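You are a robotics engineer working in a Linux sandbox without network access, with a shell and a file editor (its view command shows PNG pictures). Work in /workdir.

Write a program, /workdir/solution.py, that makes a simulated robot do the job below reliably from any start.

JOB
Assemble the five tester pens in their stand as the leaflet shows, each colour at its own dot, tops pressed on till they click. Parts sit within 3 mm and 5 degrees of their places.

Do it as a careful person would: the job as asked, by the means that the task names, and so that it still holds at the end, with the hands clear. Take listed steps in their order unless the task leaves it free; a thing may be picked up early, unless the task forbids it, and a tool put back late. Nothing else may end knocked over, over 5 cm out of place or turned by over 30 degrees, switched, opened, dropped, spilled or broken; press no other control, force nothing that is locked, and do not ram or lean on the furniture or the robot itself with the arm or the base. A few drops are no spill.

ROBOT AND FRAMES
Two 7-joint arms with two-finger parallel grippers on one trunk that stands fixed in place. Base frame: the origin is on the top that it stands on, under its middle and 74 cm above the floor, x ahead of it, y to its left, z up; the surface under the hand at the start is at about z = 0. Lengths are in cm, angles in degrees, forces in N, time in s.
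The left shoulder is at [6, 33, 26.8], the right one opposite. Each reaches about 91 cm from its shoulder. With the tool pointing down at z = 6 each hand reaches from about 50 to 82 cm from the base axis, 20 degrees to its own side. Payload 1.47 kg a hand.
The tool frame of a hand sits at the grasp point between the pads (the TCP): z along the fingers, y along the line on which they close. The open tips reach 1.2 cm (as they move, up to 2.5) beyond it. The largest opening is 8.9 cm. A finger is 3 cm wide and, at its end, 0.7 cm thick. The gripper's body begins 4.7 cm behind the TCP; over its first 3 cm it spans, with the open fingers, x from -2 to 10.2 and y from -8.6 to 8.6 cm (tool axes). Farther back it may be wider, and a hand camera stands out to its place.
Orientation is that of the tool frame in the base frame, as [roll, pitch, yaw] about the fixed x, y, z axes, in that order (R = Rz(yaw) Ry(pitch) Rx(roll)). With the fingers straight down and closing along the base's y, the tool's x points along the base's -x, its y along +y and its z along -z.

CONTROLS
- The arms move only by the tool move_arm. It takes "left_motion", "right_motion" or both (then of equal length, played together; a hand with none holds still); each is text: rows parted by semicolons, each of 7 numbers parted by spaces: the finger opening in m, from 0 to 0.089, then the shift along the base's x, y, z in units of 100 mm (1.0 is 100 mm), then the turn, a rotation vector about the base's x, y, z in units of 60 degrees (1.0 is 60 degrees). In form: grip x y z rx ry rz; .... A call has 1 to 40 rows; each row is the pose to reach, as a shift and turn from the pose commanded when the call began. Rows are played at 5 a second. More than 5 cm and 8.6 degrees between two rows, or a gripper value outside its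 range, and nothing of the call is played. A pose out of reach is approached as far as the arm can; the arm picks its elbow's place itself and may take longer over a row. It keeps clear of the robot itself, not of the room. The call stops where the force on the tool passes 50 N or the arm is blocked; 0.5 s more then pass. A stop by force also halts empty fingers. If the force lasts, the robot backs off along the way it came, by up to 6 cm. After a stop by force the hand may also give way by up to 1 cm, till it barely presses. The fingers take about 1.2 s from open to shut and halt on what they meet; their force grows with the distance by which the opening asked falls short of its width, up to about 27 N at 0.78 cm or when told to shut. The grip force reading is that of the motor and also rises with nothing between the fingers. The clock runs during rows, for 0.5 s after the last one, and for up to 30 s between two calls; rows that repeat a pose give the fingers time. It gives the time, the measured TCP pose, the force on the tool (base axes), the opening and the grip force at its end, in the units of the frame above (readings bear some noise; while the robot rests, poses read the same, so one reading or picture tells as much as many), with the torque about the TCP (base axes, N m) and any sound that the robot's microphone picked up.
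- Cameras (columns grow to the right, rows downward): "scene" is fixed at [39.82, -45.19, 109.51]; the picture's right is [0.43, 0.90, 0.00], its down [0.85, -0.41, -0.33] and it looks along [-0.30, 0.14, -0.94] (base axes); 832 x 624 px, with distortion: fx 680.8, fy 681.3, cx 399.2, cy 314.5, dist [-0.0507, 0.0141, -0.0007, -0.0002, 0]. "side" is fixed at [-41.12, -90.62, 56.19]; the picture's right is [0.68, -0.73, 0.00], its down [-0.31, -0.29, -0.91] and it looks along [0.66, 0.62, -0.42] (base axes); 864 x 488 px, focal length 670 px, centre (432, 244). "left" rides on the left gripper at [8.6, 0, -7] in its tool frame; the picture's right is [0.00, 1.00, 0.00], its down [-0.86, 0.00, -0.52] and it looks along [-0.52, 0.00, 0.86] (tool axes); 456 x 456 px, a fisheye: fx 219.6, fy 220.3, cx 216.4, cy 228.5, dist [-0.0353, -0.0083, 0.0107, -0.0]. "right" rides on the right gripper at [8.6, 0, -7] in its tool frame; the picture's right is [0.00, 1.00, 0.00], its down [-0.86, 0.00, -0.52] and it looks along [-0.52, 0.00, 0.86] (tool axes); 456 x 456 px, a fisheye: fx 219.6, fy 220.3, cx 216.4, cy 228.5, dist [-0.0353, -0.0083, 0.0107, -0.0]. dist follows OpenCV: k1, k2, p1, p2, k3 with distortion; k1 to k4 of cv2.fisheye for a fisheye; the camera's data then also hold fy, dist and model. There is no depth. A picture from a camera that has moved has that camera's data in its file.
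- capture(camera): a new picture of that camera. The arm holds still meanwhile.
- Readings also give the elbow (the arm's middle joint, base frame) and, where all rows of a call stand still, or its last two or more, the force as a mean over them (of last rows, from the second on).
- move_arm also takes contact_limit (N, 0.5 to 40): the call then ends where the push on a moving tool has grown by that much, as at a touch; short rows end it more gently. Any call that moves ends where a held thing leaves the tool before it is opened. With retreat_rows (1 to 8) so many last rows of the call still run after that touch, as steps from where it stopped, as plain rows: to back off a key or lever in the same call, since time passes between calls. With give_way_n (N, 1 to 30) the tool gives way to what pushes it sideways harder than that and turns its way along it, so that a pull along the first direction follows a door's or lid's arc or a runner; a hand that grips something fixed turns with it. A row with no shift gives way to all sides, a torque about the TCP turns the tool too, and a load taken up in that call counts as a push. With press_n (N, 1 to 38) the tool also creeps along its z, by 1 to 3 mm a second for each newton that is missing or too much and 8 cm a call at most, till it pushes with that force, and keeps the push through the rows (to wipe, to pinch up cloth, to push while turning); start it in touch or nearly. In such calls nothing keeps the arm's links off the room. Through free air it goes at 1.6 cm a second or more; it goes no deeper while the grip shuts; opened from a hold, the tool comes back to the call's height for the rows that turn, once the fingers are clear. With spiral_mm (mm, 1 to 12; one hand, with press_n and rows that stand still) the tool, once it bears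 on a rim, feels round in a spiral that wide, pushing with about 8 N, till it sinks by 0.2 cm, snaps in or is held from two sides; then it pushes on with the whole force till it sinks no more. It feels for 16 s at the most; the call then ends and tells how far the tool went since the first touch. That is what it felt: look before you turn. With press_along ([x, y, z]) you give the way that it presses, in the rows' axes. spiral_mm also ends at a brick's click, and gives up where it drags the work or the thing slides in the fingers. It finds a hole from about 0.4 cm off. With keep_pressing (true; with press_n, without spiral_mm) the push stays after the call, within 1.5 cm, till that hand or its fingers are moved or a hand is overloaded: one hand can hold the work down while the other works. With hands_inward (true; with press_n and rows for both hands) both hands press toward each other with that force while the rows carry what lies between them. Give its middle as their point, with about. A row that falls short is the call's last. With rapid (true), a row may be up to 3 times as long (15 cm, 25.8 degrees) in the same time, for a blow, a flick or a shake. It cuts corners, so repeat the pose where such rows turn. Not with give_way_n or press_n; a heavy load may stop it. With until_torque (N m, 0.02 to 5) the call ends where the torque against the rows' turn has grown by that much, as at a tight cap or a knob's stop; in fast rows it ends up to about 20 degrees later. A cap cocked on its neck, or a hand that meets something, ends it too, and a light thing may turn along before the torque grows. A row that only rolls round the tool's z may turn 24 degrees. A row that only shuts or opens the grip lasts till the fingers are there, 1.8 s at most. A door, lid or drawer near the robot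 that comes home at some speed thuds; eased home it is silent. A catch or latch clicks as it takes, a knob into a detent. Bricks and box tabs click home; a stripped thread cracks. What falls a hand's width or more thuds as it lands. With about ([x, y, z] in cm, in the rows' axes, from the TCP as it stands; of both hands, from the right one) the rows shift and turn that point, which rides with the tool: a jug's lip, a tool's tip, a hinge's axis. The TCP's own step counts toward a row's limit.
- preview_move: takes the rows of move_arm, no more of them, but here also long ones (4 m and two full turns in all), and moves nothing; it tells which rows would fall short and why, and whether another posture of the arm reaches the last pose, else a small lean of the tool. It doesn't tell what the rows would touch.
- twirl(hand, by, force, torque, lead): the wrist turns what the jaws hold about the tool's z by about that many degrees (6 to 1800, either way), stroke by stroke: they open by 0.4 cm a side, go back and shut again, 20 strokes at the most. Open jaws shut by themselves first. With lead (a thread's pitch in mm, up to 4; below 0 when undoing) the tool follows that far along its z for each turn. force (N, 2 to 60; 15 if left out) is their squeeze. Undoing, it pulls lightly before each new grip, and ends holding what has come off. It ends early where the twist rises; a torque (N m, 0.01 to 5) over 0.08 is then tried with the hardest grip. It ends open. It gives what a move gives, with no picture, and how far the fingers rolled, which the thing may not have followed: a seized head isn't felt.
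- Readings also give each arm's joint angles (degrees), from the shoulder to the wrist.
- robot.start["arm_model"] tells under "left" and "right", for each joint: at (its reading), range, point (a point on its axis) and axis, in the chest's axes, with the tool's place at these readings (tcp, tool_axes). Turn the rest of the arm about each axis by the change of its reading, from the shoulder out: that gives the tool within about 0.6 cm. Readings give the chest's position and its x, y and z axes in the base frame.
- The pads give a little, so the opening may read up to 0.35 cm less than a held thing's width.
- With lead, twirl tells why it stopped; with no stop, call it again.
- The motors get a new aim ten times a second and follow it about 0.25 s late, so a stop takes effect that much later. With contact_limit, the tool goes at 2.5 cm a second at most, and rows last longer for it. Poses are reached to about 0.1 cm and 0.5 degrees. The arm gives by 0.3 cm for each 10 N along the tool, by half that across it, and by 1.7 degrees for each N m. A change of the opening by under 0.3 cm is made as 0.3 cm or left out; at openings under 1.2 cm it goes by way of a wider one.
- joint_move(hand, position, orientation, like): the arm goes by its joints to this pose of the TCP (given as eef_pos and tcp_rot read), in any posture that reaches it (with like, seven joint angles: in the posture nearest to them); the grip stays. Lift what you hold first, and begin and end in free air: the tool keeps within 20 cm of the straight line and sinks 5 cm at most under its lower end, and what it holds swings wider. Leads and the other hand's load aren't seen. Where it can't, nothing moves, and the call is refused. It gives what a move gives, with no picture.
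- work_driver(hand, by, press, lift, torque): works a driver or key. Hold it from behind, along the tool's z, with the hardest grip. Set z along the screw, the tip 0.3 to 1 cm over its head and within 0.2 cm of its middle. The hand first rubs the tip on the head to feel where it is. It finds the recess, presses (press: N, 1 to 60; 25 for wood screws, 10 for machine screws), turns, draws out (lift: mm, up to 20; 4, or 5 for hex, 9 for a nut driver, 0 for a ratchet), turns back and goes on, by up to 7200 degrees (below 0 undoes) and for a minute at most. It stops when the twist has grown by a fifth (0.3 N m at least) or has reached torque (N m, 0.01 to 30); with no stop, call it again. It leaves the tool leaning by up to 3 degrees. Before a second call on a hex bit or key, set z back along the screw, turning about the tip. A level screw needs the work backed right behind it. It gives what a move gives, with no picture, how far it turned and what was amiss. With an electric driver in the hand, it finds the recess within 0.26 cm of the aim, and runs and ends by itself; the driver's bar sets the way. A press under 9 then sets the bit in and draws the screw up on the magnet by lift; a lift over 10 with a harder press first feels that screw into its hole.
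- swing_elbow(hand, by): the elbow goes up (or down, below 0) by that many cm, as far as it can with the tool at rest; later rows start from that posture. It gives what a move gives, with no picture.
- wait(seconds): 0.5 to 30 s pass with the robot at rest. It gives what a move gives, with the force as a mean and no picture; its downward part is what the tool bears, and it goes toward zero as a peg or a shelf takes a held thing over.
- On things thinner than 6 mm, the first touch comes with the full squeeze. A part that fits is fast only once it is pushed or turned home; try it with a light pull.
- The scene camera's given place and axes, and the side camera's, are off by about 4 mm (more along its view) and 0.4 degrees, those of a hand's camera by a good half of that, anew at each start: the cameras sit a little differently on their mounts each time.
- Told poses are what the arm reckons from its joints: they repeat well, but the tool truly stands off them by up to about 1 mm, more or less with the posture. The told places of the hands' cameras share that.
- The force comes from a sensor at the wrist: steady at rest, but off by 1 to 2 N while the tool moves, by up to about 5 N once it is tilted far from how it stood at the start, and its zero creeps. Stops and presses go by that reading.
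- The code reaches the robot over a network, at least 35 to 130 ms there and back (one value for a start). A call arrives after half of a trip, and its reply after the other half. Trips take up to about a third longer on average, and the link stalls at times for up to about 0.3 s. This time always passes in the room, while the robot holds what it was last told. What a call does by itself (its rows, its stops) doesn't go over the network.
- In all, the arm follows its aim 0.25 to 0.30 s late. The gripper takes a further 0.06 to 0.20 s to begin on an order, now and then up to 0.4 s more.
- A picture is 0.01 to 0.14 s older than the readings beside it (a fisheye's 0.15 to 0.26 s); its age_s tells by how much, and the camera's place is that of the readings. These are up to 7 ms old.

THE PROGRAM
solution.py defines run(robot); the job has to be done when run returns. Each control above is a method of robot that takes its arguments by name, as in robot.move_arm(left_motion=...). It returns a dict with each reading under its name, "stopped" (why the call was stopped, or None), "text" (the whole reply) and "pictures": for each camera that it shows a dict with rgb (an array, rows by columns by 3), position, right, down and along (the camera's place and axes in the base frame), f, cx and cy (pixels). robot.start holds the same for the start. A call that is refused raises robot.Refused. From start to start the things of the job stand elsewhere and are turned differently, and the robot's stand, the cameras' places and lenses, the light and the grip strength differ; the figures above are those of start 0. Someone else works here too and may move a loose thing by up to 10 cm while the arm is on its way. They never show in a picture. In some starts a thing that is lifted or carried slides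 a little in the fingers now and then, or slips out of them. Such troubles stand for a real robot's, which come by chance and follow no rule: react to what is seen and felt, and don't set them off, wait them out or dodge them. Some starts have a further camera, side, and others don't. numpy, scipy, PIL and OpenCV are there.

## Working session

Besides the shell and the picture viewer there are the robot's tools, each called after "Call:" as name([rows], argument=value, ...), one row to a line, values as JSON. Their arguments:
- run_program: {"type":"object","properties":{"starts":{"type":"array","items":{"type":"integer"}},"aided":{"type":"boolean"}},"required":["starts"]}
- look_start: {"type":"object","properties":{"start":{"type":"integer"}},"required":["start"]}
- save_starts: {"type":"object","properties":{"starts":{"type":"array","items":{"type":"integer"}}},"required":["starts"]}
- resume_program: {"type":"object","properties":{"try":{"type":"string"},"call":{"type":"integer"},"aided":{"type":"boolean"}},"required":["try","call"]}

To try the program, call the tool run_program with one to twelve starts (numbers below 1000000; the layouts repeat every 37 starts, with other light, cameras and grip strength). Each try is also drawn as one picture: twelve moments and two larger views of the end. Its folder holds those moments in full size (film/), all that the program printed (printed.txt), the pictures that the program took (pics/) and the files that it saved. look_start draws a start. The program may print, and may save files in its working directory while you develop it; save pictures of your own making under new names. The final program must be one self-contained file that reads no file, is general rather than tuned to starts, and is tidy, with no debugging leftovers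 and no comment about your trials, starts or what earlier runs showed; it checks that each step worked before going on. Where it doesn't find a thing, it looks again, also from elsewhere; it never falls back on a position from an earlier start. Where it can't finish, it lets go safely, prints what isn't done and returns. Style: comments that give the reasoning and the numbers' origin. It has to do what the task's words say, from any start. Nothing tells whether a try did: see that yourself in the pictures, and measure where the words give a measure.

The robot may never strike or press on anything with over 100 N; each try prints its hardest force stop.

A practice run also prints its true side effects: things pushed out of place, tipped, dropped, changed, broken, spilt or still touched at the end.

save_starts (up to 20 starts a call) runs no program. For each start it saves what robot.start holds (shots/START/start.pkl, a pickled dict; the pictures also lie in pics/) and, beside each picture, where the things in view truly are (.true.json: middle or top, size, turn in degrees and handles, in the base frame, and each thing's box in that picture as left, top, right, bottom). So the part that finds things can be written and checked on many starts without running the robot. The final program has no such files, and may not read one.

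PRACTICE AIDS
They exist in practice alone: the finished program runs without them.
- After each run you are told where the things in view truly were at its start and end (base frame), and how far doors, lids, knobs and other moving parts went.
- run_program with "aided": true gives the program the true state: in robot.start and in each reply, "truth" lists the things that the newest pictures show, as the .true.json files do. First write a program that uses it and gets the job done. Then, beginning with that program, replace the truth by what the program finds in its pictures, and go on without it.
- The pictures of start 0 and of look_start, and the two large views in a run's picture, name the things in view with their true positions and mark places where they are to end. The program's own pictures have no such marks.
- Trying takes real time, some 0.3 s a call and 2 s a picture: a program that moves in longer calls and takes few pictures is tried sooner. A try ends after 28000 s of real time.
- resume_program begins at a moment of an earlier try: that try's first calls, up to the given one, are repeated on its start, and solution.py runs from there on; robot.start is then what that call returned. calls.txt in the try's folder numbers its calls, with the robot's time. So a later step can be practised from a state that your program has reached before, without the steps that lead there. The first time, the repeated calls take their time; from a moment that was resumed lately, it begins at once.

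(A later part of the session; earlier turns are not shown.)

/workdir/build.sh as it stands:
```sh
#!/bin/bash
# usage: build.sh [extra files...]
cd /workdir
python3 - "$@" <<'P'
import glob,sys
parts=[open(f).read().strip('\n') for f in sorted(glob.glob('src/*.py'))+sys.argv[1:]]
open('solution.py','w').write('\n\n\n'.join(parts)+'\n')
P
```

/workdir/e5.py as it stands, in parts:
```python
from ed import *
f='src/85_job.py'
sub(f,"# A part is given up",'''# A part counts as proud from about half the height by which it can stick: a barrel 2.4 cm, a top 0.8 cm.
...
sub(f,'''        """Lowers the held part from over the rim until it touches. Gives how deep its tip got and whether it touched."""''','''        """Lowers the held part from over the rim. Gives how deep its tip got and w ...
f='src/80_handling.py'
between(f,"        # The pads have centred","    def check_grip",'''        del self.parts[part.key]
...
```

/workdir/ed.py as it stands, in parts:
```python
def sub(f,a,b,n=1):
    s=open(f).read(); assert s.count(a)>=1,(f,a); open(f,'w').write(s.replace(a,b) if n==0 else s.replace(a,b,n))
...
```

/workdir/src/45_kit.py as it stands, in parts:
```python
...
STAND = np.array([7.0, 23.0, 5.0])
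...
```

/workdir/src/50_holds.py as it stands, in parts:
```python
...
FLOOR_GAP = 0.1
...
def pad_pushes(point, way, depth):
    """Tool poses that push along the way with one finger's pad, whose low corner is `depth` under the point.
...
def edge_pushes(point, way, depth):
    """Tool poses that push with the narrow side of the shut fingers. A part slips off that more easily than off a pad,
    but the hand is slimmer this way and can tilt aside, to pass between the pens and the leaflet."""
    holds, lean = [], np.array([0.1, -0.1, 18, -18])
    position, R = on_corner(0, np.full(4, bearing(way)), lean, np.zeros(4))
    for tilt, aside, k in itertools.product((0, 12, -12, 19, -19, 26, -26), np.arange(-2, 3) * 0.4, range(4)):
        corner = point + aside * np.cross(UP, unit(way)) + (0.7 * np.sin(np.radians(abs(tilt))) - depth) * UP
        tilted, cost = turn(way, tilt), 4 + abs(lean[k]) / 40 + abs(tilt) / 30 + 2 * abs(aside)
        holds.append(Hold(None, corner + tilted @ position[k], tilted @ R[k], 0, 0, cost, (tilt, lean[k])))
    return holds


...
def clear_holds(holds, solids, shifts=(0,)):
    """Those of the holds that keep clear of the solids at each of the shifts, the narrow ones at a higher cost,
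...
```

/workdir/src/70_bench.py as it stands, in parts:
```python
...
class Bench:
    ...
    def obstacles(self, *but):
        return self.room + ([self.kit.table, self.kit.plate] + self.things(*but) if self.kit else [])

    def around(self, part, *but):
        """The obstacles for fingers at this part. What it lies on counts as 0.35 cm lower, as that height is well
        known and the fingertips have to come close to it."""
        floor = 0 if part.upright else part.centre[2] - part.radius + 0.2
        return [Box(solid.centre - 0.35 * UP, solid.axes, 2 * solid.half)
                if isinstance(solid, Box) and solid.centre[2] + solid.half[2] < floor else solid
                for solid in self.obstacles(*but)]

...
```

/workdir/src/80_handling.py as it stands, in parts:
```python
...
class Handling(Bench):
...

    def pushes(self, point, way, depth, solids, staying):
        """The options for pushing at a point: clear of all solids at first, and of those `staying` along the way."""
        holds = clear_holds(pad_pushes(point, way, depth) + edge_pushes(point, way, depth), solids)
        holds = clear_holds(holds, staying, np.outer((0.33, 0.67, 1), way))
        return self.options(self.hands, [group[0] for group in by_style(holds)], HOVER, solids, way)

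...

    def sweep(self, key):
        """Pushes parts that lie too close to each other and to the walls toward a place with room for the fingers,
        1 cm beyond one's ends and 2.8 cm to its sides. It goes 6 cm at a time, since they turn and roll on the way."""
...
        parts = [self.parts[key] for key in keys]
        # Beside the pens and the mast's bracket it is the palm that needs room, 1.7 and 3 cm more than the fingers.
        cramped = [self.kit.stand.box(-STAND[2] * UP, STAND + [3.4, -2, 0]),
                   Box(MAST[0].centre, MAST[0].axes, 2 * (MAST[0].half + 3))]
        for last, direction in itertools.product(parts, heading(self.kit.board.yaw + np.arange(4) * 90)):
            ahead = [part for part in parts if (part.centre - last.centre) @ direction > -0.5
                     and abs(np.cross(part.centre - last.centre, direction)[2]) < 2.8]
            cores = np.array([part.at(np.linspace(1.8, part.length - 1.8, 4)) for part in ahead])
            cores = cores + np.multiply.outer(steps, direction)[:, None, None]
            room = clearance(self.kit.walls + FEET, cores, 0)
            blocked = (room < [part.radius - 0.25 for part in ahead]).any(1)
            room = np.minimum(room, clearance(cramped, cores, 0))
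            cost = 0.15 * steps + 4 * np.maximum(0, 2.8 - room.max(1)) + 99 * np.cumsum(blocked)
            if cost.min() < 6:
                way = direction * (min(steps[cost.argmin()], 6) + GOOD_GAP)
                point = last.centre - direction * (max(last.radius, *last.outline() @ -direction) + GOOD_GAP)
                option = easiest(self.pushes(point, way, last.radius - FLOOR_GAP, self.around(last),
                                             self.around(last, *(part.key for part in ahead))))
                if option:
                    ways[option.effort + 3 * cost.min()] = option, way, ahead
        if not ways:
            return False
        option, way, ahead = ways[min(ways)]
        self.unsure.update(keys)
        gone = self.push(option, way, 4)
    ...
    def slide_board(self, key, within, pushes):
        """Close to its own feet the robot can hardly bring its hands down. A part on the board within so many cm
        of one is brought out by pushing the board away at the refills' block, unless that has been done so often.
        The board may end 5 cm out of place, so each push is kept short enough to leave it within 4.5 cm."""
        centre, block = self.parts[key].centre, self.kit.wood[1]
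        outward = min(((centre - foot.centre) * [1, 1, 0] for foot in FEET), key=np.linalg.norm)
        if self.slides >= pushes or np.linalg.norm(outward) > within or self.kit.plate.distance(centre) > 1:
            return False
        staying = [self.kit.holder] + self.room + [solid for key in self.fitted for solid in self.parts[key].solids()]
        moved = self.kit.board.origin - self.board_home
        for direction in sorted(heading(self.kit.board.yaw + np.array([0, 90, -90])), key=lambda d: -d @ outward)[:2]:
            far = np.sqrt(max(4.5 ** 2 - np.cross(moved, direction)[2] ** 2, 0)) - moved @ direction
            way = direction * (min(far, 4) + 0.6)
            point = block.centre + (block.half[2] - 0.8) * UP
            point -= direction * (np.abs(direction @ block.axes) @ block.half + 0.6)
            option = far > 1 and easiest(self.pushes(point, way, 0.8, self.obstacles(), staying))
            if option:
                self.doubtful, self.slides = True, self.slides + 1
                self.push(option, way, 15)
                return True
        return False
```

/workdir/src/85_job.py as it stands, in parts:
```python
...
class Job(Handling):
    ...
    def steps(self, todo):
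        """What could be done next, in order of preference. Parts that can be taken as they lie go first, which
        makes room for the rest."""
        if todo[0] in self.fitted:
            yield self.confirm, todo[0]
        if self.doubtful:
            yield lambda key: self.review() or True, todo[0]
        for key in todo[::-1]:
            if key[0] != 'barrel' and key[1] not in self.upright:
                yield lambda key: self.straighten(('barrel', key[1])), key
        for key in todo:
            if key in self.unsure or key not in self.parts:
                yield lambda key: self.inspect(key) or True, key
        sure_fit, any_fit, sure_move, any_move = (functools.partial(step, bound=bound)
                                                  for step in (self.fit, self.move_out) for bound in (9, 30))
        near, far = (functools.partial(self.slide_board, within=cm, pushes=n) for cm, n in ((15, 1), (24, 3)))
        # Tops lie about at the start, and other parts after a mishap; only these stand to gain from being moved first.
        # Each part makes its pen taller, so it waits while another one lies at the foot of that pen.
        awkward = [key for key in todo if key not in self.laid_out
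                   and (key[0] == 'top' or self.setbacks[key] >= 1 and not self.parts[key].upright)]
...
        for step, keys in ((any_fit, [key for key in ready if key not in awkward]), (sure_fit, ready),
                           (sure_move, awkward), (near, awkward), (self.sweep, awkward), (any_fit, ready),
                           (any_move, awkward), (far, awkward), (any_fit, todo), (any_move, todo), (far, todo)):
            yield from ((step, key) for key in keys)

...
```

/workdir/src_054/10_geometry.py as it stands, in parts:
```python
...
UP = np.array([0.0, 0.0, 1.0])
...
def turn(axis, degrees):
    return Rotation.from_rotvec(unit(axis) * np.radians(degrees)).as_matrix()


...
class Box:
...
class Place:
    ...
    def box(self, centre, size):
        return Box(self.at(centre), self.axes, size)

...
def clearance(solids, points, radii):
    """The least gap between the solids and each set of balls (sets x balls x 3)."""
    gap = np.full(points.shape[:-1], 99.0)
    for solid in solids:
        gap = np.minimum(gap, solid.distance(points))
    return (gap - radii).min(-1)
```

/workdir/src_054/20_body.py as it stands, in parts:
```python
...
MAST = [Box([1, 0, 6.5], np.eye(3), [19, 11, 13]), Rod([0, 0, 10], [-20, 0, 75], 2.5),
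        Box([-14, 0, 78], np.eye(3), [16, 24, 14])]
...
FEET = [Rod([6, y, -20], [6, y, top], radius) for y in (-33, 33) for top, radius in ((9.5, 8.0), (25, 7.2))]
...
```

```bash
cd /workdir; python3 - <<'P'
from ed import *
f='src/80_handling.py'
sub(f,'''    def pushes(self, point, way, depth, solids, staying):
        """The options for pushing at a point: clear of all solids at first, and of those `staying` along the way."""
        holds = clear_holds(pad_pushes(point, way, depth) + edge_pushes(point, way, depth), solids)
        holds = clear_holds(holds, staying, np.outer((0.33, 0.67, 1), way))
''','''    def pushes(self, holds, way, solids, staying):
        """The options for these pushes: clear of all solids at first, and of those `staying` along the way."""
        holds = clear_holds(clear_holds(holds, solids), staying, np.outer((0.33, 0.67, 1), way))
''')
sub(f,"def sweep(self, key):","def sweep(self, key, poses):")
sub(f,'''self.pushes(point, way, last.radius - FLOOR_GAP, self.around(last),''','''self.pushes(poses(point, way, last.radius - FLOOR_GAP), way, self.around(last),''')
sub(f,"self.pushes(point, way, 0.8, self.obstacles(), staying)","self.pushes(pad_pushes(point, way, 0.8), way, self.obstacles(), staying)")
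sub('src/50_holds.py',"turn(way, tilt), 4 + abs(lean[k])","turn(way, tilt), abs(lean[k])")
f='src/85_job.py'
sub(f,'''        near, far = (functools''','''        pad_sweep, edge_sweep = (functools.partial(self.sweep, poses=poses) for poses in (pad_pushes, edge_pushes))
        near, far = (functools''')
sub(f,'''                           (sure_move, awkward), (near, awkward), (self.sweep, awkward), (any_fit, ready),
                           (any_move, awkward), (far, awkward), (any_fit, todo), (any_move, todo), (far, todo)):
''','''                           (sure_move, awkward), (near, awkward), (pad_sweep, awkward), (any_fit, ready),
                           (any_move, awkward), (edge_sweep, awkward), (far, awkward),
                           (any_fit, todo), (any_move, todo), (far, todo)):
''')
f='src/80_handling.py'
sub(f,'''        # Beside the pens and the mast's bracket it is the palm that needs room, 1.7 and 3 cm more than the fingers.
        cramped = [self.kit.stand.box(-STAND[2] * UP, STAND + [3.4, -2, 0]),
                   Box(MAST[0].centre, MAST[0].axes, 2 * (MAST[0].half + 3))]
''','''        # Beside the pens and the robot it is the palm that needs room, 1.7 and 3 cm more than the fingers.
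        pens = self.kit.stand.box(-STAND[2] * UP, STAND + [3.4, -2, 0])
''')
sub(f,"room = np.minimum(room, clearance(cramped, cores, 0))","room = np.min([room, clearance([pens], cores, 0), clearance(MAST + FEET, cores, 3)], 0)")
P
awk 'length>120' src/*.py
export OMP_NUM_THREADS=1; (timeout 570 python3 t14.py 0 2 7 19 33 34 0 > o0.txt 2>&1 &) ; timeout 570 python3 t14.py 1 36 28 32 12 25 30 > o1.txt 2>&1; sleep 15; cat o0.txt o1.txt | sort -n | cut -c1-260
```

```text

0 red:L1.9/3>4 [SLIDE gre r 5,0 c2.7] blu:Le3.5/7>3 [sweep bla l 0,-6 c4.9] bla:Le3.2/8>4 ora:L6.6/11>2 gre:Le<4.9/10>5  43s
2 red:Le<1.2/5>4 blu:L<4.7/8>5 [SLIDE bla r 0,5 c1.8] bla:L4.8/10>11  28s
7 [SLIDE ora l 5,0 c4.6] [sweep ora l 0,-6 c7.9] [sweep ora r 0,-6 c8.8] ora:Le5.4/8>5 [sweep red l 0,-4 c4.3] red:L0.3/2>6 blu:Le2.4/6>9  58s
12 bla:L<2.8/6>3 [SLIDE ora l 5,0 c1.9] ora:L<4.5/8>5 [sweep red r 0,-5 c2.4] red:L3.4/5>5 blu:L0.9/3>4  31s
19 red:Le2.5/5>5 blu:Le1.1/5>4 [SLIDE bla l 5,0 c5.0] [sweep bla r 0,-6 c6.9] bla:Le4.2/7>3  27s
25 ora:L2.8/6>3 red:L3.3/6>4 [sweep bla r -0,-6 c5.5] [sweep bla r -0,-5 c3.9] bla:L0.3/1>3  22s
28 [SLIDE gre r 0,5 c1.7] [sweep gre l 0,6 c3.6] gre:L<0.7/4>29 [sweep red l -0,-6 c1.9] red:L<1.4/5>7 blu:Le0.6/6>6 gre:L1.2/3>6  60s
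30 ora:Le5.7/9>3 red:L0.3/2>2 [sweep blu r -0,-6 c4.8] blu:L1.9/4>3 bla:L2.8/4>3  35s
32 [SLIDE red l 5,0 c1.5] red:Le<4.4/9>5 [sweep blu r 0,-6 c2.9] [sweep blu r 0,-5 c3.3] blu:L<1.8/4>4 bla:L<1.2/5>5  36s
33 red:S0.3/5 [SLIDE ora r 5,0 c2.7] gre:L4.3/9>3 [sweep ora r 0,-6 c4.3] ora:L5.4/8>3 [sweep blu r 0,-6 c2.3] [sweep blu r 0,-2 c2.0] bla:L1.4/3>2 blu:S0.6/5  27s
34 red:Le0.7/3>4 blu:L3.8/8>4  22s
36 red:S1.7/5 ora:Le4.5/8>3 blu:Le3.3/5>4 bla:Le2.7/5>2  27s
```

```bash
cd /workdir; pgrep -fa "t14|t71"; awk 'length>120' src/*.py; ./build.sh dbg.py; python3 -c "import ast;ast.parse(open('solution.py').read())"; diff -r src src_054 | head -150
```

```text
diff -r src/45_kit.py src_054/45_kit.py
90,93d89
<     def loose(self, part):
<         """Whether the part lies or stands about, rather than in a hole or on a pen."""
<         return not part.upright or abs(part.tip[2] - self.floor(part.tip)) < 0.2
< 
diff -r src/50_holds.py src_054/50_holds.py
100c100
<             + 8 * np.maximum(0, 0.42 - bite) + 4 * (margin < 0.3))
---
>             + 8 * np.maximum(0, 0.42 - bite))
102c102
<             for k in np.nonzero((margin > -0.2) & (high - low + 0.7 < WIDEST))[0]]
---
>             for k in np.nonzero((margin > 0.3) & (high - low + 0.7 < WIDEST))[0]]
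118,129d117
<     return holds
< 
< 
< def edge_pushes(point, way, depth):
<     """Tool poses that push with the narrow side of the shut fingers. A part slips off that more easily than off a pad,
<     but the hand is slimmer this way and can tilt aside, to pass between the pens and the leaflet."""
<     holds, lean = [], np.array([0.1, -0.1, 18, -18])
<     position, R = on_corner(0, np.full(4, bearing(way)), lean, np.zeros(4))
<     for tilt, aside, k in itertools.product((0, 12, -12, 19, -19, 26, -26), np.arange(-2, 3) * 0.4, range(4)):
<         corner = point + aside * np.cross(UP, unit(way)) + (0.7 * np.sin(np.radians(abs(tilt))) - depth) * UP
<         tilted, cost = turn(way, tilt), abs(lean[k]) / 40 + abs(tilt) / 30 + 2 * abs(aside)
<         holds.append(Hold(None, corner + tilted @ position[k], tilted @ R[k], 0, 0, cost, (tilt, lean[k])))
diff -r src/60_seeing.py src_054/60_seeing.py
352,353c352
<     """Fits a part that stands or lies, and gives its score with it. A lying one is tried both ways round. A top may
<     also have landed on end on the board or the table, which is rare and so has to fit better by 0.1."""
---
>     """Fits a part that stands in a hole or lies, and gives its score with it. A lying one is tried both ways round."""
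364,369c363
<     doubt, floor = clutter(views, part, kit), kit.floor(part.centre)
<     if part.kind == 'top' and floor < kit.board.origin[2] + 0.1:
<         fit = fit_part(views, part.placed([*part.centre[:2], floor], UP), solids, (1, 1, 0, 0, 0, 0))
<         fits.append(((likeness(views, fit, solids) or 0) - 0.1, fit))
<         score, part = max(fits, key=lambda found: found[0])
<     return score - doubt, part
---
>     return score - clutter(views, part, kit), part
diff -r src/70_bench.py src_054/70_bench.py
42c42
<     def loose_near(self, point, reach):
---
>     def lying_near(self, point, reach):
44c44
<                 if self.kit.loose(part) and np.linalg.norm((part.centre - point)[:2]) < reach]
---
>                 if not part.upright and np.linalg.norm((part.centre - point)[:2]) < reach]
166c166
<                 if part.kind == 'top' and self.kit.loose(part):
---
>                 if part.kind == 'top' and not part.upright:
diff -r src/80_handling.py src_054/80_handling.py
69c69
<             if holds and set(self.loose_near(spot, held.length + 2)) <= {held.key}:
---
>             if holds and set(self.lying_near(spot, held.length + 2)) <= {held.key}:
126c126
<         self.unsure.update(set(self.loose_near(part.centre, 5)) if part.kind == 'top' else ())
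---
>         self.unsure.update(set(self.lying_near(part.centre, 5)) if part.kind == 'top' else ())
153c153
<             self.unsure.update(self.loose_near(part.centre, 8))
---
>             self.unsure.update(self.lying_near(part.centre, 8))
186,188c186,188
<     def pushes(self, holds, way, solids, staying):
<         """The options for these pushes: clear of all solids at first, and of those `staying` along the way."""
<         holds = clear_holds(clear_holds(holds, solids), staying, np.outer((0.33, 0.67, 1), way))
---
>     def pushes(self, point, way, depth, solids, staying):
>         """The options for pushing at a point: clear of all solids at first, and of those `staying` along the way."""
>         holds = clear_holds(clear_holds(pad_pushes(point, way, depth), solids), staying, np.outer((0.33, 0.67, 1), way))
202c202
<     def sweep(self, key, poses):
---
>     def sweep(self, key):
205c205
<         keys, steps, ways = self.loose_near(self.parts[key].centre, 7), np.arange(2, 24, 0.5), {}
---
>         keys, steps, ways = self.lying_near(self.parts[key].centre, 7), np.arange(2, 24, 0.5), {}
207,208d206
<         # Beside the pens and the robot it is the palm that needs room, 1.7 and 3 cm more than the fingers.
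<         pens = self.kit.stand.box(-STAND[2] * UP, STAND + [3.4, -2, 0])
213,214c211
<             cores = cores + np.multiply.outer(steps, direction)[:, None, None]
<             room = clearance(self.kit.walls + FEET, cores, 0)
---
>             room = clearance(self.kit.walls + FEET, cores + np.multiply.outer(steps, direction)[:, None, None], 0)
216d212
<             room = np.min([room, clearance([pens], cores, 0), clearance(MAST + FEET, cores, 3)], 0)
220,221c216,217
<                 point = last.centre - direction * (max(last.radius, *last.outline() @ -direction) + GOOD_GAP)
<                 option = easiest(self.pushes(poses(point, way, last.radius - FLOOR_GAP), way, self.around(last),
---
>                 point = last.centre + direction * ((last.outline() @ direction).min() - GOOD_GAP)
>                 option = easiest(self.pushes(point, way, last.radius - FLOOR_GAP, self.around(last),
251c247
<             option = far > 1 and easiest(self.pushes(pad_pushes(point, way, 0.8), way, self.obstacles(), staying))
---
>             option = far > 1 and easiest(self.pushes(point, way, 0.8, self.obstacles(), staying))
diff -r src/85_job.py src_054/85_job.py
200d199
<         pad_sweep, edge_sweep = (functools.partial(self.sweep, poses=poses) for poses in (pad_pushes, edge_pushes))
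206c205
<         ready = [key for key in todo if set(todo).intersection(self.loose_near(self.kit.hole(key[1]), 7)) <= {key}]
---
>         ready = [key for key in todo if set(todo).intersection(self.lying_near(self.kit.hole(key[1]), 7)) <= {key}]
208,210c207,208
<                            (sure_move, awkward), (near, awkward), (pad_sweep, awkward), (any_fit, ready),
<                            (any_move, awkward), (edge_sweep, awkward), (far, awkward),
<                            (any_fit, todo), (any_move, todo), (far, todo)):
---
>                            (sure_move, awkward), (near, awkward), (self.sweep, awkward), (any_fit, ready),
>                            (any_move, awkward), (far, awkward), (any_fit, todo), (any_move, todo), (far, todo)):
```

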